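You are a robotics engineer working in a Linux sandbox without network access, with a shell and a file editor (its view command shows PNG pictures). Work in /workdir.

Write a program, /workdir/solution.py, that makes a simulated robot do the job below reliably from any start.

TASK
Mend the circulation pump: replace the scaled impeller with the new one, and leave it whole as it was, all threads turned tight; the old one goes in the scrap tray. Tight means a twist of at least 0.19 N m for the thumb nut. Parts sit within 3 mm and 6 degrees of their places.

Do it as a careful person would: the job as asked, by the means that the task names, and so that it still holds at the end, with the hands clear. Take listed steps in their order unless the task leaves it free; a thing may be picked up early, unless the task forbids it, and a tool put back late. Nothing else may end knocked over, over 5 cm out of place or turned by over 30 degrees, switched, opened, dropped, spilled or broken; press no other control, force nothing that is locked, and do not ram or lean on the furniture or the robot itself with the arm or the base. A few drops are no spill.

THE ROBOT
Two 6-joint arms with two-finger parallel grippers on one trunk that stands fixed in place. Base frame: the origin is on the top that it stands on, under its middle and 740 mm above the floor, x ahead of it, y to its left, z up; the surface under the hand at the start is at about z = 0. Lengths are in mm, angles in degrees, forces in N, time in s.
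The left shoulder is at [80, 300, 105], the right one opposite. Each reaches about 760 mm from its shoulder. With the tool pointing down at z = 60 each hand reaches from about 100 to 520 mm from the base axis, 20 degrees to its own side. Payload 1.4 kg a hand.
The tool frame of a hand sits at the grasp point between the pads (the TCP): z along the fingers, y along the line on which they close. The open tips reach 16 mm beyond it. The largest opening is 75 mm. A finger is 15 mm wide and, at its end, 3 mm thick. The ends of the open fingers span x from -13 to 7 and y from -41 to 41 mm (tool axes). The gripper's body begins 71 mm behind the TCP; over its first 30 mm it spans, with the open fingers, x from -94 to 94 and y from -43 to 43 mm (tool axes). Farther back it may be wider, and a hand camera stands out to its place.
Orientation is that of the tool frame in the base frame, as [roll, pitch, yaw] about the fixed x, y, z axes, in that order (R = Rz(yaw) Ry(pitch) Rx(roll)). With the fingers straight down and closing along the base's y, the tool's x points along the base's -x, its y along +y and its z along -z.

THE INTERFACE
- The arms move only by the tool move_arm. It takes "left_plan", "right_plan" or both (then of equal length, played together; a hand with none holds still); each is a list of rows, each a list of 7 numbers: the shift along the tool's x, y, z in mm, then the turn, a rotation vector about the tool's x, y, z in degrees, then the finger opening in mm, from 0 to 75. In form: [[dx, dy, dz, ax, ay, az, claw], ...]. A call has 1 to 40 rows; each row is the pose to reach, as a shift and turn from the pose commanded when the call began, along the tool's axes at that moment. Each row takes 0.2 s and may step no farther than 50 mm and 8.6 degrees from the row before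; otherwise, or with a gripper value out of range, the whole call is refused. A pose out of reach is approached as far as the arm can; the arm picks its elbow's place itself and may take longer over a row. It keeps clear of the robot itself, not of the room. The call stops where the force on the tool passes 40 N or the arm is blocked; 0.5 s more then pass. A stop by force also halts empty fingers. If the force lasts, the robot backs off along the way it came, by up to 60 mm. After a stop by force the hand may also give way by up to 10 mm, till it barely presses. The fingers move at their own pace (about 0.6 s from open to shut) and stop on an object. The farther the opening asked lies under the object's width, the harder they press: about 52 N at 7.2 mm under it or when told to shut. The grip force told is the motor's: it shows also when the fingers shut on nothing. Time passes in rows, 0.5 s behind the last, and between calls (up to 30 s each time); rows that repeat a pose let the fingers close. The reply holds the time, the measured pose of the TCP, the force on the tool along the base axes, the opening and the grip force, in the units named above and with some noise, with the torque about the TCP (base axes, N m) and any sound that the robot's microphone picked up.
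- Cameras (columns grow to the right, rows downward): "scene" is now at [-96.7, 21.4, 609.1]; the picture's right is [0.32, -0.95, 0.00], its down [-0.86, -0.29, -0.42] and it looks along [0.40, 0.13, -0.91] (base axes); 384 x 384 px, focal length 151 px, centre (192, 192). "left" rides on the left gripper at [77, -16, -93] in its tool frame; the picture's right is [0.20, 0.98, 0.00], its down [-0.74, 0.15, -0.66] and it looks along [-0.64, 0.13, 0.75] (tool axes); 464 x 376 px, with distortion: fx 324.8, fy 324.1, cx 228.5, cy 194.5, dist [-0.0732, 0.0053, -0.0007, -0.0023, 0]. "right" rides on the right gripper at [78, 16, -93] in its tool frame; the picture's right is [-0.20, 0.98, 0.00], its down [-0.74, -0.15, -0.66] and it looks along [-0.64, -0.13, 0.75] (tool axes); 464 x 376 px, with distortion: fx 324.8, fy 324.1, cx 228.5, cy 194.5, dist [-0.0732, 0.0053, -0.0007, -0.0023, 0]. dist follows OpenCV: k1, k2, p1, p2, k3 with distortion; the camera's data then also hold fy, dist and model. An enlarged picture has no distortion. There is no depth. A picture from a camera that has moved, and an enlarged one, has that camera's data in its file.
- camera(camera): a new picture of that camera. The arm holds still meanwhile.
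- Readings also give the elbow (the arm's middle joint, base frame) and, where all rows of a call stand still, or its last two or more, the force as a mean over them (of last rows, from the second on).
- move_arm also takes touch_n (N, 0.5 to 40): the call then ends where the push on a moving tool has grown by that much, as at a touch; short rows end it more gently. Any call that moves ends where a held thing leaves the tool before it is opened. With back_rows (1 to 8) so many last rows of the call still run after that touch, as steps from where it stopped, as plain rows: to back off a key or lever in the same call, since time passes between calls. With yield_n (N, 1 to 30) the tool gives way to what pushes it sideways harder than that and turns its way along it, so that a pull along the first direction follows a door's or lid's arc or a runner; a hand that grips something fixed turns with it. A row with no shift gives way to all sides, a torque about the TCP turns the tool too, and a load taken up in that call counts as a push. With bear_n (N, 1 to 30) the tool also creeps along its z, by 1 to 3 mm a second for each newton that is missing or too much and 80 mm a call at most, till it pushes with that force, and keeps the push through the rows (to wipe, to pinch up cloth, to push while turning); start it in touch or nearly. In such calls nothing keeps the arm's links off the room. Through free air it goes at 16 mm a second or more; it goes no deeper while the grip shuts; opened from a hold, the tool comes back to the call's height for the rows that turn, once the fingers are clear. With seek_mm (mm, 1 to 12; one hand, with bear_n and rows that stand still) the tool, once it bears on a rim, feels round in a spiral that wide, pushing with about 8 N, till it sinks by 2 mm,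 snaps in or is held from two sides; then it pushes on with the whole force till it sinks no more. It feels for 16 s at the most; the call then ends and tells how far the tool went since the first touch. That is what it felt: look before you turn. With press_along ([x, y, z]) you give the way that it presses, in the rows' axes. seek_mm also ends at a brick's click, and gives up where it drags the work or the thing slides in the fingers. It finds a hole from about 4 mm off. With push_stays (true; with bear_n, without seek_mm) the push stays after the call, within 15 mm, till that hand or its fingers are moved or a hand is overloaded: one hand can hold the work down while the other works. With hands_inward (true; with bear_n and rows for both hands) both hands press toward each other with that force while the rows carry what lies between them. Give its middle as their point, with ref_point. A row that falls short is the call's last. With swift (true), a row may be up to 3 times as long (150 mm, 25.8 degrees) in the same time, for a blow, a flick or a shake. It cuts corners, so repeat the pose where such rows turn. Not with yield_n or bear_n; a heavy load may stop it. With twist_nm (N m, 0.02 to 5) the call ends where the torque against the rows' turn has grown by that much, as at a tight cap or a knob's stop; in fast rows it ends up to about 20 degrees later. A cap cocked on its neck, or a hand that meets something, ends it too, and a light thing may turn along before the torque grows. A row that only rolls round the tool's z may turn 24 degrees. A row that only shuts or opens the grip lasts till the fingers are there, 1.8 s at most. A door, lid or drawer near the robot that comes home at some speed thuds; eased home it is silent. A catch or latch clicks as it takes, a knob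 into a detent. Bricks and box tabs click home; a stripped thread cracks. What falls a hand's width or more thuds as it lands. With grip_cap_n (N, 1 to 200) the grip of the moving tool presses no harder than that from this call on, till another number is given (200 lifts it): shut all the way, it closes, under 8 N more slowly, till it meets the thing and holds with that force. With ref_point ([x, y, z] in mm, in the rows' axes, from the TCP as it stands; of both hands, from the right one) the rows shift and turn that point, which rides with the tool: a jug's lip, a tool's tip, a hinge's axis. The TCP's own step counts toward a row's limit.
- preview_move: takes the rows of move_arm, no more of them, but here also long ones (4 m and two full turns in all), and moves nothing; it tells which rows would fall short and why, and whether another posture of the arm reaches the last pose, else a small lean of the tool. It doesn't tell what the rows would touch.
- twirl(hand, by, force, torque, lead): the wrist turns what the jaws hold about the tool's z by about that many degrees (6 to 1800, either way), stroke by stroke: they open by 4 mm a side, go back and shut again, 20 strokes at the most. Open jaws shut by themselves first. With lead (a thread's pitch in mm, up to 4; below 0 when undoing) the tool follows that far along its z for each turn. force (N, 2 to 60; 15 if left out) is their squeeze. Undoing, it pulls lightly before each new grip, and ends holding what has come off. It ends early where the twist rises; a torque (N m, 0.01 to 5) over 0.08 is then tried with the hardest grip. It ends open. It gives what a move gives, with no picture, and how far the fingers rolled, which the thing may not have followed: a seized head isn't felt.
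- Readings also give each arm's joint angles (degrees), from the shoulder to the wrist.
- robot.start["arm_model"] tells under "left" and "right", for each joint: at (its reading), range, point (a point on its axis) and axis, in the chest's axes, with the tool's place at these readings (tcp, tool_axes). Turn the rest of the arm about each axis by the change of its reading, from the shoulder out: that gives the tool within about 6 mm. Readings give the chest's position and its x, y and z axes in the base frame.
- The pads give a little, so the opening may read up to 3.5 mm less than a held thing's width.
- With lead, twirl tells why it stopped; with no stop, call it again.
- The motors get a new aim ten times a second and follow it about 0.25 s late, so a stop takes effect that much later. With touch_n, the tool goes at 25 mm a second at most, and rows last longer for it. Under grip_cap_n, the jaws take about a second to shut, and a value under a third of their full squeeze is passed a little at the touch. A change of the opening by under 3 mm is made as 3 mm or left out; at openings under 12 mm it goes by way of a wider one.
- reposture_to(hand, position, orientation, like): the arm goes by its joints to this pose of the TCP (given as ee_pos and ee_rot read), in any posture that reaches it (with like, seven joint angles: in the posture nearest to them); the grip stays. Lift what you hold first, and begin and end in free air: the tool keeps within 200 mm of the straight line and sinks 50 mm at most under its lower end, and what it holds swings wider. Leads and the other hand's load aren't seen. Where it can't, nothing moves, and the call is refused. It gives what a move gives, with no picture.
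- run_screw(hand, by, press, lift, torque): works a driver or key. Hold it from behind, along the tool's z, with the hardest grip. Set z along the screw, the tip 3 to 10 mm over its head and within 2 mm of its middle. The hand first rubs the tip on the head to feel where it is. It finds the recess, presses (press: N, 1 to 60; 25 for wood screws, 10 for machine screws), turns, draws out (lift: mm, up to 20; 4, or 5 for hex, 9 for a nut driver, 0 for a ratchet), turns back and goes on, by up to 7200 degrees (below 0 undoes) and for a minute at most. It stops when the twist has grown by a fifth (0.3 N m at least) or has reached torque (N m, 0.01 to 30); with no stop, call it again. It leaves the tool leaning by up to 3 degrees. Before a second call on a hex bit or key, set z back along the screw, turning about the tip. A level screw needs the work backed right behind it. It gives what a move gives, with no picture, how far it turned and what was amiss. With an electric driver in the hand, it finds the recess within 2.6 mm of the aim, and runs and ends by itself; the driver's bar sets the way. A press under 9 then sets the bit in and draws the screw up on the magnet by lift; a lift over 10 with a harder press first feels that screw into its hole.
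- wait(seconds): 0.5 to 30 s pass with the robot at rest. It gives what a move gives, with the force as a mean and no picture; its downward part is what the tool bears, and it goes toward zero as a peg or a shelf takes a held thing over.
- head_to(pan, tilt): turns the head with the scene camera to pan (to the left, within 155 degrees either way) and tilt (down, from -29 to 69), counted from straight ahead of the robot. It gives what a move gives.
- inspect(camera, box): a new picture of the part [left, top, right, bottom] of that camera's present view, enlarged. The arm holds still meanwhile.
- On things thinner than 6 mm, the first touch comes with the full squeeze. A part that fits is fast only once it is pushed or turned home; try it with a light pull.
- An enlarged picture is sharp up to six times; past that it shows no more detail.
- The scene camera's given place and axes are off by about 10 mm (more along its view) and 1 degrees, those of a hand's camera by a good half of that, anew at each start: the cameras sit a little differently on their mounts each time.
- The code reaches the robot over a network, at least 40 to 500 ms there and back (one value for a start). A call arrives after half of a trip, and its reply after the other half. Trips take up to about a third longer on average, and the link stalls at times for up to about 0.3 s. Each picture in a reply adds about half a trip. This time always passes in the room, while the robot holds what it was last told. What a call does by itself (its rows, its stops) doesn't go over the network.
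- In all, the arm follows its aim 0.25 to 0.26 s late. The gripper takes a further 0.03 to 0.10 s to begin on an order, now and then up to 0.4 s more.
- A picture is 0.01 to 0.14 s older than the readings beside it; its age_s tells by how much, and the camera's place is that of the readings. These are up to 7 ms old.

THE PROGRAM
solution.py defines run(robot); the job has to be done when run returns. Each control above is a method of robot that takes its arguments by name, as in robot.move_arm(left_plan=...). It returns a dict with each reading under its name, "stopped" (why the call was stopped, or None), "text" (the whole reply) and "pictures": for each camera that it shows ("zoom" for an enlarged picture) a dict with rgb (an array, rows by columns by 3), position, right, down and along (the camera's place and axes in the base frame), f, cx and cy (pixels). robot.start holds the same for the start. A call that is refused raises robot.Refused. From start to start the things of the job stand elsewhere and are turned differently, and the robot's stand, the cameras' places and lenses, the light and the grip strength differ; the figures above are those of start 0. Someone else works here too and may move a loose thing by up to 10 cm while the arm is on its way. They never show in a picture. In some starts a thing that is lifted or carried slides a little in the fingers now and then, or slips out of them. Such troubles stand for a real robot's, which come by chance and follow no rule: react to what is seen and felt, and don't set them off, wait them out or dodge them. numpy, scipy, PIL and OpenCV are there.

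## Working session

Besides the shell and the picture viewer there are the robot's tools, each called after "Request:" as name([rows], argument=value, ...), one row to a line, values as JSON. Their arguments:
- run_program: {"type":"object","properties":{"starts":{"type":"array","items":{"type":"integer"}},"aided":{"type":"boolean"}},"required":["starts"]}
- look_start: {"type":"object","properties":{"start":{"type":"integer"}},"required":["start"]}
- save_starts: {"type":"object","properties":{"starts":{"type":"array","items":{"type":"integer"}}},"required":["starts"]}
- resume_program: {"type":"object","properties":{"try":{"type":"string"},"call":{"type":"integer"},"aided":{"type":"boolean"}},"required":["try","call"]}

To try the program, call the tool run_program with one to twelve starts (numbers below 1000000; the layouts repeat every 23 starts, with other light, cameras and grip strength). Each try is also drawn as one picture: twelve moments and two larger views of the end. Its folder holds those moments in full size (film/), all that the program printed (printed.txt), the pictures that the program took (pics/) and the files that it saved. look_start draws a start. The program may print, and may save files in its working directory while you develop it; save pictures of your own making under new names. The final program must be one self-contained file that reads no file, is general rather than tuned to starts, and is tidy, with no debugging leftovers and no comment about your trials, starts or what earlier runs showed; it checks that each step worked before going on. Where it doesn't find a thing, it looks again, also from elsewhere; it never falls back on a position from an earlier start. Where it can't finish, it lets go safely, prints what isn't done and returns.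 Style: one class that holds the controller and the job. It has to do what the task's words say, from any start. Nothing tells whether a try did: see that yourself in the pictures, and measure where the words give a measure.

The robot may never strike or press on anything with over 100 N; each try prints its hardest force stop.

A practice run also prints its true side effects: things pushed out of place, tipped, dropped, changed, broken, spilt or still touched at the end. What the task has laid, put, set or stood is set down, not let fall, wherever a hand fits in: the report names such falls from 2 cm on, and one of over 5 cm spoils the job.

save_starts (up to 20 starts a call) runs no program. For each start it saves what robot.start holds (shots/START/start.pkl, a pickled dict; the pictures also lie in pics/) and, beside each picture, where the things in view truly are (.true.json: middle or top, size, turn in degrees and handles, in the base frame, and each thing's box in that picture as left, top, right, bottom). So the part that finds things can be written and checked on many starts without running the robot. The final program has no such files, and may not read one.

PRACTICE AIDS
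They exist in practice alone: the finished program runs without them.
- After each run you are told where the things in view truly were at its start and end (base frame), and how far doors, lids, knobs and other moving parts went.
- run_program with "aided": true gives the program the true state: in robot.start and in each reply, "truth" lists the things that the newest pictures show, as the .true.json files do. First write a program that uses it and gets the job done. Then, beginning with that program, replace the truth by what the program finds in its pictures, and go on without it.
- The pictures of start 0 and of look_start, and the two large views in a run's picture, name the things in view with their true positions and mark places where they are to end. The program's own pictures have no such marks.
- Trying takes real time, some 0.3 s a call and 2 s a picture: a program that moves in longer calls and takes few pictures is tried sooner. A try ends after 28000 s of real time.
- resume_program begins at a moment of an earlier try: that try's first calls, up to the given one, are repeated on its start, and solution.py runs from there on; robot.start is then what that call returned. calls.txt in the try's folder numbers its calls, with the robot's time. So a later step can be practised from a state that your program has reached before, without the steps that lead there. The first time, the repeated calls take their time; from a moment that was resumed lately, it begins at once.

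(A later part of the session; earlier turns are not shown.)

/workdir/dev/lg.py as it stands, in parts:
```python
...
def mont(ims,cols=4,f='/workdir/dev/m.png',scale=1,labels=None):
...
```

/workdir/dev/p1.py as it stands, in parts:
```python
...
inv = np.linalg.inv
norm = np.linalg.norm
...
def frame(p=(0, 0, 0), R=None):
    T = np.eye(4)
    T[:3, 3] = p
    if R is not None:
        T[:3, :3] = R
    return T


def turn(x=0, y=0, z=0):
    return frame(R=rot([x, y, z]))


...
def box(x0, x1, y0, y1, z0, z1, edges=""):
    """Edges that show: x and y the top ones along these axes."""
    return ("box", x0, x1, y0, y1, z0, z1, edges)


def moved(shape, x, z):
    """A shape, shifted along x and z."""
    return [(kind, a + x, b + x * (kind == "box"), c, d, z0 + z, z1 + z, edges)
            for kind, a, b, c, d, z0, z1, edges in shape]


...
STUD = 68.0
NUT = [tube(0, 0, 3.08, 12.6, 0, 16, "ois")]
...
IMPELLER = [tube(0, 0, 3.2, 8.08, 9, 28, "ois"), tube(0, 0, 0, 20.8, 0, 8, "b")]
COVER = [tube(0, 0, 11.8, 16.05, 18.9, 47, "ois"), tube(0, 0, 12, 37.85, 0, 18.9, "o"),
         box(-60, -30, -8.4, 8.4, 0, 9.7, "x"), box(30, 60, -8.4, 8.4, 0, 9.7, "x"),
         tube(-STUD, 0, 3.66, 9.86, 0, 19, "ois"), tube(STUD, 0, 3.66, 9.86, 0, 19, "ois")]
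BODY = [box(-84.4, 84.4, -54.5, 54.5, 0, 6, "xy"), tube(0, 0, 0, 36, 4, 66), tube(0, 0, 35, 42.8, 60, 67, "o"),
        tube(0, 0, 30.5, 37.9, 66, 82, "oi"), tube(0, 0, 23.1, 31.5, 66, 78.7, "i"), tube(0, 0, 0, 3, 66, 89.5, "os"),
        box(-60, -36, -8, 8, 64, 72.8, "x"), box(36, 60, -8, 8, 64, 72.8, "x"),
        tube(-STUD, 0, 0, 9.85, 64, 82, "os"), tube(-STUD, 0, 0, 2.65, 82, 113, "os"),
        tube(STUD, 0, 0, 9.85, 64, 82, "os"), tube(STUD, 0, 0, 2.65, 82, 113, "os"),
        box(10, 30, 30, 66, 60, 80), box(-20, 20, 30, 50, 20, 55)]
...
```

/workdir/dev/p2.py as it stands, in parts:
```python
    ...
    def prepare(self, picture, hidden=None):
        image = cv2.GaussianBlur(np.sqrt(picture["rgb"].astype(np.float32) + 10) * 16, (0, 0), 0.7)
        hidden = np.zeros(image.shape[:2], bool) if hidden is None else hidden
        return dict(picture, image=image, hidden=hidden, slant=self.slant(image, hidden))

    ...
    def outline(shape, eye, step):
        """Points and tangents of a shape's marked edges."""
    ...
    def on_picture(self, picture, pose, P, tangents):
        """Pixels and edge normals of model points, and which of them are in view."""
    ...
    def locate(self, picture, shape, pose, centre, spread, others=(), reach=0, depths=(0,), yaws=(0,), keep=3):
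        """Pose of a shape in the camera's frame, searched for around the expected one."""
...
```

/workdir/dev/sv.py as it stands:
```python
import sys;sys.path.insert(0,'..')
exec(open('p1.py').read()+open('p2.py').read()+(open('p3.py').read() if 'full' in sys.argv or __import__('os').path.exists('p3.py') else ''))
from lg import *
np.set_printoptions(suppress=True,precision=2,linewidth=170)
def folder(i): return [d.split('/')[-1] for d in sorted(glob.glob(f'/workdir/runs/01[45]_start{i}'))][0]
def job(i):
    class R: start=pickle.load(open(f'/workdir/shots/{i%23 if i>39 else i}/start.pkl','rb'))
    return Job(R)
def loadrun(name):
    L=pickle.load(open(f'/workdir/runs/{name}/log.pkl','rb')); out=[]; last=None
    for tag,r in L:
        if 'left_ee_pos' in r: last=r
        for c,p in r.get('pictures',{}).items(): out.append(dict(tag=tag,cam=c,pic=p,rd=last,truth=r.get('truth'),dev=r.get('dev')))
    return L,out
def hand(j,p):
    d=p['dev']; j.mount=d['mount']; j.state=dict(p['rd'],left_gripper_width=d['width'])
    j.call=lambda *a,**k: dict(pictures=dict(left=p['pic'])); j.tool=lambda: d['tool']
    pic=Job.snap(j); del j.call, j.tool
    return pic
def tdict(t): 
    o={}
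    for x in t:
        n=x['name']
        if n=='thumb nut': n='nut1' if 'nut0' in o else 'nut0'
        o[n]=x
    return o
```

```bash
cd /workdir; ls; ls runs
```

```text
dev
pics
runs
shots
solution.py
start0
003_start0
004_start9
005_start9
006_start9
007_start9
008_start9
009_start9
010_start9
011_start9
012_start9
013_start9
014_start0
014_start1
014_start10
014_start11
014_start2
014_start3
014_start4
014_start5
014_start6
014_start7
014_start8
014_start9
015_start12
015_start13
015_start14
015_start15
015_start16
015_start17
015_start18
015_start19
015_start20
015_start21
015_start22
```

```bash
cd /workdir/dev; sed -n '/def learn/,/^    def [a-z_]*(/p' core.py; grep -n "def " core.py; cat y0.py; cat e6.py e7.py e8.py; cat lg.py tl.py
```

```text
    def learn(self, seen):
        """Takes a sighting of the true tool pose: refits the joint offsets and keeps the rest as a fix."""
        self.sightings.append((self.joints(), self.reading(), inv(self.pump) @ seen))
        recent = self.sightings[:4] + self.sightings[4:][-10:]
        x = np.r_[self.offsets, 0, 0, 0]

        def misses(x):
            pump = self.pump @ pose_of([x[6], x[7], 0, 0, 0, x[8]])
            out = [x[:6] / [1.0, 1.0, 1.5, 2.5, 2.5, 2.5], x[6:] / 30]
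            for q, read, relative in recent:
                out.append(vec_of(inv(self.corrected(q, read, x[:6])) @ pump @ relative) / [0.8, 0.8, 0.8, 0.25, 0.25, 0.25])
            return np.concatenate(out)

        for _ in range(2):
            r = misses(x)
            J = np.stack([(misses(x + 1e-2 * e) - r) / 1e-2 for e in np.eye(9)], 1)
            x = x - np.linalg.lstsq(J, r, rcond=None)[0]
        self.offsets = x[:6]
        self.pump = self.pump @ pose_of([x[6], x[7], 0, 0, 0, x[8]])
        q, read, relative = self.sightings[-1]
        self.fix = self.pump @ relative @ inv(self.corrected(q, read, self.offsets))
10:def rot(v):
15:def frame(p=(0, 0, 0), R=None):
23:def turn(x=0, y=0, z=0):
27:def pose_of(x):
32:def vec_of(T):
37:def apply(T, P):
41:def wrap(a, period=360):
45:def tube(x, y, r_in, r_out, z0, z1, edges=""):
49:def box(x0, x1, y0, y1, z0, z1, edges=""):
53:def moved(shape, x, z):
81:    def __init__(self, robot):
105:    def note(self, r, tag):
116:    def show(self, tag=""):
121:    def checkpoint(self, name):
127:    def resume(cls, robot, blob):
137:    def tr(self, *names):
140:    def save(self):
149:    def fk(self, q, jacobian=False):
162:    def ik(self, T, q):
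174:    def joints(self):
177:    def reading(self):
181:    def corrected(self, q, read, offsets):
184:    def tool(self):
188:    def azimuth(self, p):
191:    def radius(self, p):
194:    def hand_pose(self, p, spin=0, tilt=0, lean=0):
198:    def posture(self, T):
207:    def loaded(self, T, push):
214:    def call(self, name, **arguments):
223:    def follow(self, steps, opening=None, hold=1, **options):
249:    def line(self, A, B, step=25.0, swing=6.0):
254:    def go(self, T, step=25.0, **options):
257:    def settle(self, T, within=0.6, tries=4, **options):
268:    def grip(self, opening, rows=2, **options):
275:    def camera_pose(picture):
280:    def project(picture, X):
290:    def snap(self, tag="", box=None):
298:    def prepare(self, picture, width=None):
316:    def outline(shape, eye, step):
320:        def add_line(a, b, step):
349:    def inside(shape, P, margin):
361:    def on_picture(self, picture, pose, P, tangents):
372:    def visible(self, picture, shape, pose, others=(), step=2.0):
386:    def edge_search(picture, uv, normals, reach):
404:    def slide(picture, uv, normals, reach):
413:    def refine(self, picture, sample, prior, spread, start=None, reaches=(6, 4, 3, 2, 2)):
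427:            def misses(x):
439:    def locate(self, picture, shape, pose, centre, spread, others=(), reach=0, depths=(0,), yaws=(0,), keep=3):
443:        def sample(T, step=2.0):
461:    def finger_edges(self, width):
473:    def fit_mount(self, picture, width):
478:        def sample(T):
492:    def learn(self, seen):
498:        def misses(x):
np.set_printoptions(suppress=True,precision=2,linewidth=170)
class Y(Job):
    def look(self,shape,held=None,wide=False,tag=''):
        pic=self.snap(tag); others=[]
        if held is not None:
            pose=self.mount@self.grasp; c=(0,0,held[0][6])
            T,share,doubt=self.locate(pic,held,pose,c,[2,2,2,3,3,3],reach=12,depths=(-3,0,3),keep=2)
            print('  held',vec_of(inv(pose@frame(c))@T@frame(c)).round(2),round(share,2),doubt.round(2))
            if share>.5: self.grasp=inv(self.mount)@T
            others=[(held,self.mount@self.grasp)]
        pose=self.mount@inv(self.tool())@self.pump
        k=dict(reach=40,depths=(-8,-4,0,4,8),yaws=(-2,0,2),keep=4) if wide else dict(reach=10,depths=(-2,0,2),keep=2)
        T,share,doubt=self.locate(pic,shape,pose,(0,0,90),[15,15,15,4,4,4] if wide else [3,3,3,.7,.7,.7],others,**k)
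        print('  pump',tag,vec_of(inv(pose@frame((0,0,90)))@T@frame((0,0,90))).round(2),round(share,2),doubt.round(2))
        if share>.5: self.learn(self.pump@inv(T)@self.mount)
        if held is not None: print('  rel',vec_of(inv(self.pump)@self.tool()@self.grasp).round(2),'F',self.state['left_force'])
        return pic
    def spot(self,shape,pose,wide=False):
        pic=self.snap('spot'); cam=self.mount@inv(self.tool()); c=(0,0,shape[0][6])
        k=dict(reach=50,depths=(-8,0,8),yaws=(-4,0,4) if len(shape)>3 else (0,),keep=5) if wide else dict(reach=14,depths=(-2,0,2),keep=2)
        T,share,doubt=self.locate(pic,shape,cam@pose,c,[15,15,3,1,1,10] if wide else [3,3,2,1,1,2],**k)
        W=inv(cam)@T; print('  spot',vec_of(inv(pose@frame(c))@W@frame(c)).round(2),round(share,2),doubt.round(2),vec_of(W).round(1))
        return W
    def take(self,name,shape,h,wide,tight,z0):
        t=self.truth[name]; P=frame([*t['centre'][:2],z0])@turn(z=t['yaw']); H=self.hand_pose
        d=self.pump[:3,3]-[*self.truth['pump motor']['centre'][:2],0]
        at=lambda dz: H(apply(P,[0,0,h+dz]))
        self.go(H([*P[:2,3],150],0,0,8),opening=wide); self.go(at(45)); P=self.spot(shape,P,True)
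        self.settle(at(16)); P=self.spot(shape,P); self.settle(at(0),step=8); P=self.spot(shape,P); self.settle(at(0))
        self.grasp=inv(self.tool())@P; self.follow([tight]); self.show('grip')
        self.go(at(20),step=8); self.go(H([*P[:2,3],150],0,0,8)); self.show('lifted'); self.tr(name)
    def aim(self,x,z,yaw=None,spin=0):
        T=self.hand_pose(apply(self.pump,[x,0,z]),spin); P=T@self.grasp
        a=np.degrees(np.arctan2(P[1,0],P[0,0])); pa=np.degrees(np.arctan2(self.pump[1,0],self.pump[0,0]))
        if yaw is not None: a+=wrap(pa-a,180)
        return frame(apply(self.pump,[x,0,z]))@turn(z=a)@inv(self.grasp)
    def put(self,name,shape,body,x,zs,yaw=None,spin=0):
        self.go(self.aim(x,zs[0],yaw,spin)); self.look(body,shape,True,'over')
        for k,z in enumerate(zs[1:]):
            print('z',z)
            if k<2:
                for _ in range(2): self.settle(self.aim(x,z,yaw,spin),.4,step=8); self.look(body,shape,tag=name+str(z))
            else:
                self.follow([self.aim(x,z,yaw,spin)],hold=2); self.look(body,shape,tag=name+str(z))
            self.tr(name)
    def zoom(self,tag,p,r):
        pic=self.robot.start["pictures"].get("left") or dict(f=324.8,cx=228.5,cy=194.5)
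        X=apply(self.mount@inv(self.tool()),p); u=self.project(pic,X); h=r*pic['f']/X[2]
        return self.snap(tag,[max(0,u[0]-h),max(0,u[1]-h),min(464,u[0]+h),min(376,u[1]+h)])
class Y(Job):
    def look(self,shape,held=None,wide=False,tag=''):
        pic=self.snap(tag); others=[]
        if held is not None:
            pose=self.mount@self.grasp; c=(0,0,held[0][6])
            T,share,doubt=self.locate(pic,held,pose,c,[2,2,2,3,3,3],reach=12,depths=(-3,0,3),keep=2)
            print('  held',vec_of(inv(pose@frame(c))@T@frame(c)).round(2),round(share,2),doubt.round(2))
            if share>.5: self.grasp=inv(self.mount)@T
            others=[(held,self.mount@self.grasp)]
        pose=self.mount@inv(self.tool())@self.pump
        k=dict(reach=40,depths=(-8,-4,0,4,8),yaws=(-2,0,2),keep=4) if wide else dict(reach=10,depths=(-2,0,2),keep=2)
        T,share,doubt=self.locate(pic,shape,pose,(0,0,90),[15,15,15,4,4,4] if wide else [3,3,3,.7,.7,.7],others,**k)
        print('  pump',tag,vec_of(inv(pose@frame((0,0,90)))@T@frame((0,0,90))).round(2),round(share,2),doubt.round(2))
        if share>.5: self.learn(self.pump@inv(T)@self.mount)
        if held is not None: print('  rel',vec_of(inv(self.pump)@self.tool()@self.grasp).round(2),'F',self.state['left_force'])
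        return pic
    def spot(self,shape,pose,wide=False):
        pic=self.snap('spot'); cam=self.mount@inv(self.tool()); c=(0,0,shape[0][6])
        k=dict(reach=50,depths=(-8,0,8),yaws=(-4,0,4) if len(shape)>3 else (0,),keep=5) if wide else dict(reach=14,depths=(-2,0,2),keep=2)
        T,share,doubt=self.locate(pic,shape,cam@pose,c,[15,15,3,1,1,10] if wide else [3,3,2,1,1,2],**k)
        W=inv(cam)@T; print('  spot',vec_of(inv(pose@frame(c))@W@frame(c)).round(2),round(share,2),doubt.round(2),vec_of(W).round(1))
        return W
    def take(self,name,shape,h,wide,tight,z0):
        t=self.truth[name]; P=frame([*t['centre'][:2],z0])@turn(z=t['yaw']); H=self.hand_pose
        d=self.pump[:3,3]-[*self.truth['pump motor']['centre'][:2],0]
        at=lambda dz: H(apply(P,[0,0,h+dz]))
        self.go(H([*P[:2,3],150],0,0,8),opening=wide); self.go(at(45)); P=self.spot(shape,P,True)
        self.settle(at(16)); P=self.spot(shape,P); self.settle(at(0),step=8); P=self.spot(shape,P); self.settle(at(0))
        self.grasp=inv(self.tool())@P; self.follow([tight]); self.show('grip')
        self.go(at(20),step=8); self.go(H([*P[:2,3],150],0,0,8)); self.show('lifted'); self.tr(name)
    def aim(self,x,z,yaw=None,spin=0):
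        T=self.hand_pose(apply(self.pump,[x,0,z]),spin); P=T@self.grasp
        a=np.degrees(np.arctan2(P[1,0],P[0,0])); pa=np.degrees(np.arctan2(self.pump[1,0],self.pump[0,0]))
        if yaw is not None: a+=wrap(pa-a,180)
        return frame(apply(self.pump,[x,0,z]))@turn(z=a)@inv(self.grasp)
    def put(self,name,shape,body,x,zs,yaw=None,spin=0):
        self.go(self.aim(x,zs[0],yaw,spin)); self.look(body,shape,True,'over')
        for k,z in enumerate(zs[1:]):
            print('z',z)
            if k<2:
                for _ in range(2): self.settle(self.aim(x,z,yaw,spin),.4,step=8); self.look(body,shape,tag=name+str(z))
            else:
                self.follow([self.aim(x,z,yaw,spin)],hold=2); self.look(body,shape,tag=name+str(z))
            self.tr(name)
def run(robot):
    j=Y.resume(robot,BLOB)
    try:
        H=j.hand_pose
        j.take('new impeller',IMPELLER,22,40,8,4)
        j.put('new impeller',IMPELLER,BODY,0,[122,97,92,89,86,82,78,74,70,68,66,64])
        j.follow([36]); j.go(H(apply(j.pump,[0,0,130])),step=10); body=BODY+moved(IMPELLER,0,68); j.look(body); j.tr('new impeller')
        j.checkpoint('imp')
        j.take('guide ring',RING,12,75,53,4)
        j.put('guide ring',RING,body,0,[122,103,98,92,86,83,81,79,77])
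        j.follow([75]); j.go(H(apply(j.pump,[0,0,130])),step=10); body+=moved(RING,0,79); j.look(body); j.tr('guide ring')
        j.checkpoint('ring')
        j.take('pump cover',COVER,34,60,24,4)
        j.put('pump cover',COVER,body,0,[124,119,115,112,108,103,98,93,88,84,82,80],0)
        j.follow([60]); j.go(H(apply(j.pump,[0,0,150])),step=10); body+=moved(COVER,0,82); j.look(body); j.tr('pump cover')
        j.checkpoint('cover')
        j.take('nut0',NUT,9.5,44,20,4)
        j.put('nut0',NUT,body,STUD,[135,119,115,112,109,107,105,103],None,100)
        j.checkpoint('nut')
    finally: j.save()
def run(robot):
    j=Y.resume(robot,BLOB)
    try:
        n=lambda z,s=0: j.hand_pose(apply(j.pump,[0,0,z]),s)
        def rep(t):
            j.snap(t); print(t,j.state['t'],vec_of(inv(n(90))@j.tool()),j.state.get('left_mean force'),j.state['left_force'],j.state['left_moment'],j.truth['new impeller']['centre'],j.truth['new impeller']['tilt'],j.truth['pump motor']['centre'])
            print('    ',[l for l in j.state['text'].split('\n') if not l.startswith(('left_','right_','chest','head','t:'))])
        j.look(BODY); j.settle(n(101),step=8); j.look(BODY); j.settle(n(101)); rep('at'); j.follow([8]); rep('grip')
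        for f in (8,12,16,20,24,28):
            j.grip(8,10,bear_n=f); rep('bear %d'%f)
        j.command=j.reading()
        j.follow([30]); rep('open')
        for s in(0,60,-60):
            j.go(n(105,s)); j.look(BODY); j.zoom('seated',apply(j.pump,[0,0,82]),30)
        j.go(n(105)); j.settle(n(90),step=8); j.look(BODY); j.settle(n(90)); j.follow([8]); rep('grip')
        for z in (94,98,102,106,110,114,118,122,126): j.follow([n(z)],hold=3); rep('up %d'%z)
    finally: j.save()
def run(robot):
    j=Y.resume(robot,BLOB)
    try:
        body=BODY+moved(COVER,0,82)
        j.take('nut0',NUT,9.5,44,20,4); g=j.grasp.copy(); print('grasp',vec_of(g))
        j.put('nut0',NUT,body,STUD,[135,119,115,112,109,107,105],None,110); print('grasp',vec_of(j.grasp))
        j.zoom('nut',apply(j.pump,[STUD,0,115]),25)
        j.checkpoint('placed')
        n=lambda z,s=0: j.hand_pose(apply(j.pump,[STUD,0,z]),s)
        def rep(t,pic=True):
            if pic: j.snap(t)
            k=min(('nut0','nut1'),key=lambda k:-j.truth[k]['centre'][2]); r=j.state
            print(t,r['t'],(inv(j.pump)@j.tool())[:3,3],j.joints()[5],r['left_force'],r['left_moment'],r['left_gripper_width'],r['left_gripper_force'],j.truth[k]['centre'],j.truth[k]['yaw'],j.truth[k]['tilt'],j.truth['pump motor']['yaw'],[k for k in r if len(k)>25 and 'allow' not in k],r.get('sound'))
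        z=116.5
        for k in range(9):
            st=[] if k==0 else [n(z,s) for s in np.linspace(-115,115,11)[1:]]+[n(z,115),22.5]
            st+=[n(z-.64*i/10,115-23*i) for i in range(1,11)]; z-=.64
            j.follow(st,swift=True,hold=1); rep('stroke %d'%k)
            j.follow([36],hold=0)
        j.follow([n(z,s) for s in np.linspace(-115,115,11)[1:]],swift=True)
        j.checkpoint('down')
        j.follow([12]); rep('grip')
        for s in range(109,-115,-6):
            j.follow([n(z,s)],hold=1); rep('s %d'%s)
            if abs(j.state['left_moment'][2])>1.5: break
    finally: j.save()
import pickle,glob,cv2,numpy as np,sys
def load(n):
    d=glob.glob(f'/workdir/runs/{int(n):03d}_*')[0] if str(n).isdigit() else glob.glob(f'/workdir/runs/{n}*')[0]
    L=pickle.load(open(d+'/log.pkl','rb')); out=[]; last=None
    for tag,r in L:
        if 'left_ee_pos' in r: last=r
        for c,p in r.get('pictures',{}).items(): out.append(dict(tag=tag,cam=c,pic=p,rd=last,truth=r.get('truth'),dev=r.get('dev')))
    return L,out
def mont(ims,cols=4,f='/workdir/dev/m.png',scale=1,labels=None):
    ims=[np.ascontiguousarray(cv2.resize(i,None,fx=scale,fy=scale,interpolation=cv2.INTER_AREA if scale<1 else cv2.INTER_CUBIC)) for i in ims]
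    h=max(i.shape[0] for i in ims);w=max(i.shape[1] for i in ims)
    M=np.zeros((h*((len(ims)+cols-1)//cols),w*cols,3),np.uint8)
    for k,i in enumerate(ims):
        if labels: cv2.putText(i,str(labels[k]),(3,14),0,.45,(0,255,0),1)
        M[k//cols*h:k//cols*h+i.shape[0],k%cols*w:k%cols*w+i.shape[1]]=i
    cv2.imwrite(f,M[:,:,::-1])
from core import *
from lg import *
np.set_printoptions(suppress=True,precision=2,linewidth=170)
J=Job.__new__(Job)
def prep(p):
    J.mount=p['dev']['mount']; return J.prepare(p['pic'],p['dev']['width'])
def draw(pic,items,s=3,crop=None):
    im=cv2.resize(pic['rgb'],None,fx=s,fy=s,interpolation=cv2.INTER_CUBIC)
    for k,(shape,pose) in enumerate(items):
        P,uv,n=J.visible(pic,shape,pose,[o for j,o in enumerate(items) if j!=k],1.5)
        for u,v in (uv+.5)*s-.5: cv2.circle(im,(int(round(u)),int(round(v))),1,[(255,0,0),(0,255,0),(0,255,255)][k%3],-1)
    if crop: im=im[crop[1]*s:crop[3]*s,crop[0]*s:crop[2]*s]
    return im
```

```bash
cd /workdir/dev; cat > t1.py <<'E'
from sv import *
ims=[]
for i in (0,7,16,21):
    L,o=loadrun(folder(i)); p=[x for x in o if x['cam']=='overview'][0]
    print(i,p['pic']['rgb'].shape)
    ims.append(p['pic']['rgb'])
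    if i==0:
        for t in p['truth']: print(t)
mont(ims,2,scale=.8)
E
python t1.py; cat lay2.py
```

```text
0 (768, 1152, 3)
{'name': 'pump motor', 'centre': [293.0, 203.0, 57.0], 'size': [170.0, 120.0, 113.0], 'yaw': -136.0, 'tilt': 0, 'foot_top_z': [0.0, 113.0]}
{'name': 'new impeller', 'centre': [437.0, 347.0, 18.0], 'size': [42.0, 42.0, 28.0], 'yaw': -122.0, 'tilt': 0, 'foot_top_z': [4.0, 32.0]}
{'name': 'pump cover', 'centre': [290.0, 207.0, 105.0], 'size': [156.0, 76.0, 47.0], 'yaw': -136.0, 'tilt': 0, 'foot_top_z': [82.0, 129.0]}
{'name': 'thumb nut', 'centre': [338.0, 254.0, 109.0], 'size': [26.0, 26.0, 16.0], 'yaw': -136.0, 'tilt': 0, 'foot_top_z': [101.0, 117.0]}
{'name': 'thumb nut', 'centre': [241.0, 159.0, 109.0], 'size': [26.0, 26.0, 16.0], 'yaw': -136.0, 'tilt': 0, 'foot_top_z': [101.0, 117.0]}
{'name': 'scrap', 'top': [222.0, -49.0, 4.0], 'size': [134.0, 134.0], 'yaw': -98.0}
{'name': 'parts tray', 'centre': [545.0, 351.0, 6.0], 'size': [250.0, 310.0, 12.0], 'yaw': -122.0, 'tilt': 0, 'foot_top_z': [0.0, 12.0]}
{'name': 'leaflet', 'centre': [520.0, -95.0, 133.0], 'size': [420.0, 193.0, 265.0], 'yaw': -135.0, 'tilt': 0, 'foot_top_z': [0.0, 265.0]}
{'name': 'scrap tray', 'centre': [222.0, -49.0, 13.0], 'size': [140.0, 140.0, 25.0], 'yaw': -98.0, 'tilt': 0, 'foot_top_z': [0.0, 25.0]}
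7 (1152, 1152, 3)
16 (1152, 1152, 3)
21 (768, 1536, 3)
from vis import *
from lg import *
import json
ims=[]
S=3.2
xs=np.arange(760,-160,-S);ys=np.arange(860,-360,-S)
for s in (0,1,2,3,4,5,6,7,9,11,12,14,16,17,20,22):
    d=pickle.load(open(f'../shots/{s}/start.pkl','rb'));p=d['pictures']['scene']
    X=np.stack([*np.meshgrid(xs,ys,indexing='ij'),np.zeros((len(xs),len(ys)))],-1)
    uv=proj(p,ap(inv(camT(p)),X)).astype(np.float32);im=cv2.remap(p['rgb'],uv[...,0],uv[...,1],cv2.INTER_CUBIC)
    px=lambda q:(int((860-q[1])/S),int((760-q[0])/S))
    for r in(200,400): cv2.circle(im,px((60,300)),int(r/S),(0,255,255),1)
    for t in json.load(open(f'../shots/{s}/pics/000_right.true.json'))['things']+json.load(open(f'../shots/{s}/pics/000_scene.true.json'))['things']:
        if t['name'] in('pump motor','parts tray','scrap tray','leaflet','new impeller'):
            c=np.array(t['centre'][:2]);R=rot([0,0,t['yaw']])[:2,:2];h=np.array(t['size'][:2])/2
            cv2.polylines(im,[np.array([px(c+R@(h*k)) for k in([1,1],[1,-1],[-1,-1],[-1,1])])],True,(255,0,255),1)
    cv2.putText(im,str(s),(4,20),0,.7,(0,255,0),2);ims.append(im)
mont(ims,4)
```

View /workdir/dev/m.png

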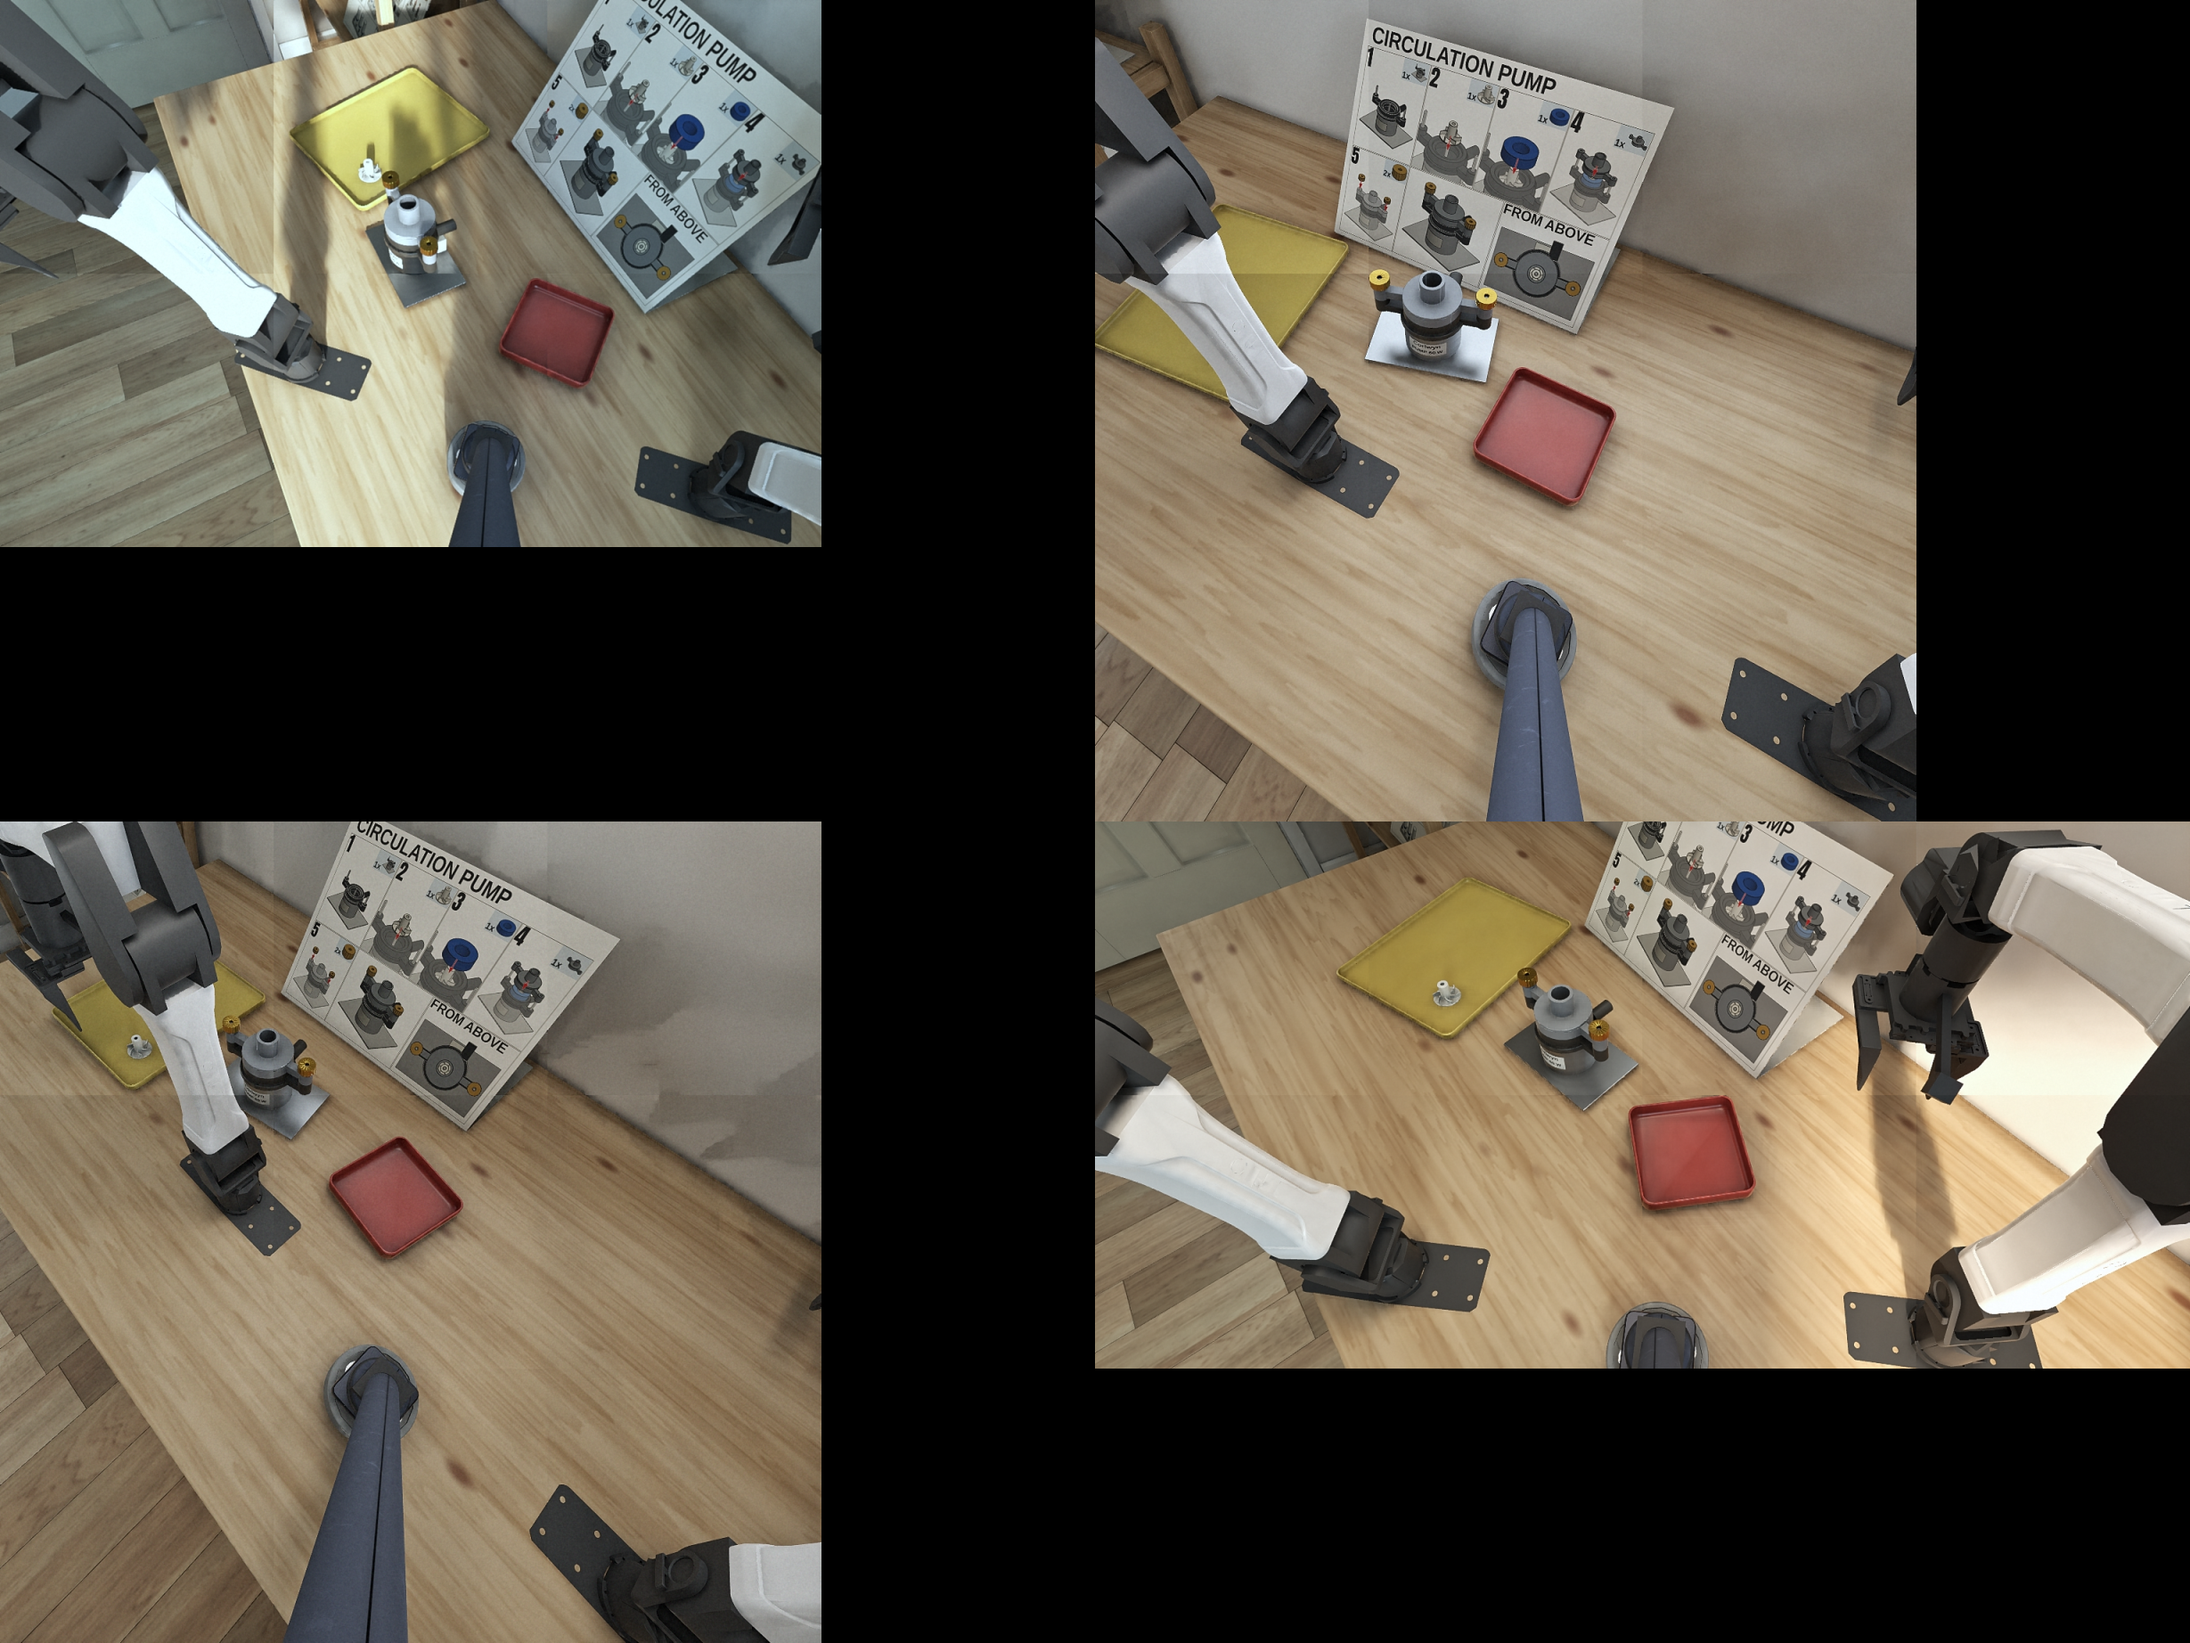

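```bash
cd /workdir/dev; cat > t2.py <<'E'
from sv import *
PUMP=BODY+moved(COVER,0,82)+moved(NUT,STUD,101)+moved(NUT,-STUD,101)
SCRAP=[box(-70,70,-70,70,23,25,"xy")]; TRAY=[box(-125,125,-155,155,10,12,"xy")]
def chroma(rgb):
    L=np.log(cv2.GaussianBlur(rgb.astype(np.float32),(0,0),1)+12); return np.stack([L[...,0]-L[...,1],L[...,2]-L[...,1]],-1)
def wood(C):
    c=np.array([.15,-.27]); X=C[::4,::4].reshape(-1,2)
    for r in (.25,.15,.15): c=np.median(X[norm(X-c,axis=1)<r],0)
    return c
rows={}
for i in range(23):
    j=job(i); L,o=loadrun(folder(i)); T=tdict([x for x in o if x['cam']=='overview'][0]['truth'])
    ps=[x for x in o if x['cam'] in('overview','left') and (x['cam']=='overview' or x['dev'])]
    for k,p in enumerate(ps):
        if k==0: continue
        pic=j.prepare(p['pic']) if p['cam']=='overview' else hand(j,p)
        C=chroma(pic['rgb']); w=wood(C); cam='o' if p['cam']=='overview' else 'h'
        rows.setdefault(cam+' wood',[]).append(w)
        for name,shape,z,tn,kk in (('pump',PUMP,0,'pump cover',2),('imp',IMPELLER,4,'new impeller',3),('scrap',SCRAP,0,'scrap tray',4),('tray',TRAY,0,'parts tray',3)):
            if (cam=='h' and k!=kk) or tn not in T: continue
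            P=frame([*T[tn]['centre'][:2],z])@turn(z=T[tn]['yaw'])
            X=inv(pic['pose'])@P
            if name in('pump','imp'):
                X,share,_=j.locate(pic,shape,X,(0,0,90 if name=='pump' else 20),[20,20,15,2,2,3],reach=25 if cam=='o' else 50,depths=(-10,0,10),yaws=(-2,0,2) if name=='pump' else (0,))
                if share<.5: print(i,cam,name,'share',round(share,2)); continue
            subs=[(name,shape)] if name!='pump' else [('cover',moved(COVER,0,82)),('nut',None)]
            for n,s in subs:
                if s is None: Q=np.vstack([j.outline(NUT,np.array([0,0,1e3]),3)[0][:26]*[.7,.7,1]+[x,0,101] for x in(-STUD,STUD)])
                else: Q=j.outline(s,np.array([1,0,1e3]),3)[0]*[.8,.8,1]
                uv,_,seen=j.on_picture(pic,X,Q,Q*0+[1,0,0]); uv=np.round(uv[seen]).astype(int)
                if len(uv)>10: rows.setdefault(cam+' '+n,[]).append(np.r_[np.median(C[uv[:,1],uv[:,0]],0),w,i])
pickle.dump(rows,open('col.pkl','wb'))
for k,v in rows.items():
    v=np.array(v); print(k,len(v),'abs',np.percentile(v[:,:2],[0,10,50,90,100],axis=0).T.round(2).tolist())
    if v.shape[1]>2: print('      rel',np.percentile(v[:,:2]-v[:,2:4],[0,10,50,90,100],axis=0).T.round(2).tolist())
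E
time python t2.py
```

```text
7 o imp share 0.32
o wood 23 abs [[0.0, 0.07, 0.13, 0.15, 0.17], [-0.27, -0.23, -0.19, -0.15, -0.09]]
o cover 23 abs [[-0.12, -0.07, -0.02, 0.01, 0.02], [-0.03, 0.0, 0.02, 0.06, 0.1]]
      rel [[-0.18, -0.17, -0.14, -0.12, -0.12], [0.19, 0.19, 0.21, 0.24, 0.25]]
o nut 23 abs [[0.07, 0.09, 0.2, 0.28, 0.3], [-0.83, -0.83, -0.75, -0.6, -0.56]]
      rel [[-0.05, -0.01, 0.08, 0.13, 0.16], [-0.67, -0.62, -0.56, -0.43, -0.37]]
o imp 22 abs [[-0.09, -0.03, 0.02, 0.05, 0.06], [-0.1, -0.09, -0.05, -0.02, 0.01]]
      rel [[-0.15, -0.14, -0.1, -0.09, -0.07], [0.08, 0.1, 0.13, 0.18, 0.2]]
o scrap 22 abs [[0.39, 0.41, 0.52, 0.64, 0.72], [-0.12, -0.09, -0.05, -0.0, 0.01]]
      rel [[0.26, 0.34, 0.4, 0.53, 0.55], [0.1, 0.11, 0.13, 0.17, 0.17]]
o tray 22 abs [[0.01, 0.06, 0.13, 0.16, 0.19], [-0.65, -0.64, -0.58, -0.56, -0.49]]
      rel [[-0.04, -0.02, 0.0, 0.03, 0.05], [-0.45, -0.44, -0.39, -0.37, -0.34]]
h wood 69 abs [[0.01, 0.06, 0.12, 0.18, 0.22], [-0.28, -0.25, -0.18, -0.09, -0.03]]
h cover 23 abs [[-0.09, -0.07, -0.03, 0.03, 0.06], [-0.03, -0.01, 0.04, 0.07, 0.08]]
      rel [[-0.19, -0.18, -0.15, -0.06, -0.05], [0.06, 0.07, 0.22, 0.26, 0.27]]
h nut 23 abs [[0.03, 0.04, 0.14, 0.26, 0.28], [-0.83, -0.81, -0.67, -0.53, -0.42]]
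      rel [[-0.11, -0.03, 0.03, 0.16, 0.24], [-0.75, -0.7, -0.51, -0.37, -0.25]]
h imp 23 abs [[-0.05, -0.02, 0.01, 0.04, 0.08], [-0.1, -0.08, -0.04, -0.01, 0.01]]
      rel [[-0.19, -0.14, -0.12, -0.09, -0.07], [0.06, 0.12, 0.17, 0.19, 0.22]]
h tray 22 abs [[0.06, 0.09, 0.13, 0.16, 0.21], [-0.63, -0.61, -0.59, -0.53, -0.51]]
      rel [[-0.05, -0.02, -0.01, 0.03, 0.05], [-0.49, -0.41, -0.37, -0.34, -0.3]]
h scrap 22 abs [[0.16, 0.3, 0.51, 0.71, 0.86], [-0.21, -0.12, -0.07, -0.0, 0.02]]
      rel [[0.02, 0.18, 0.39, 0.56, 0.7], [-0.02, 0.03, 0.13, 0.16, 0.18]]
real	0m16.473s
user	0m16.050s
sys	0m0.511s
```

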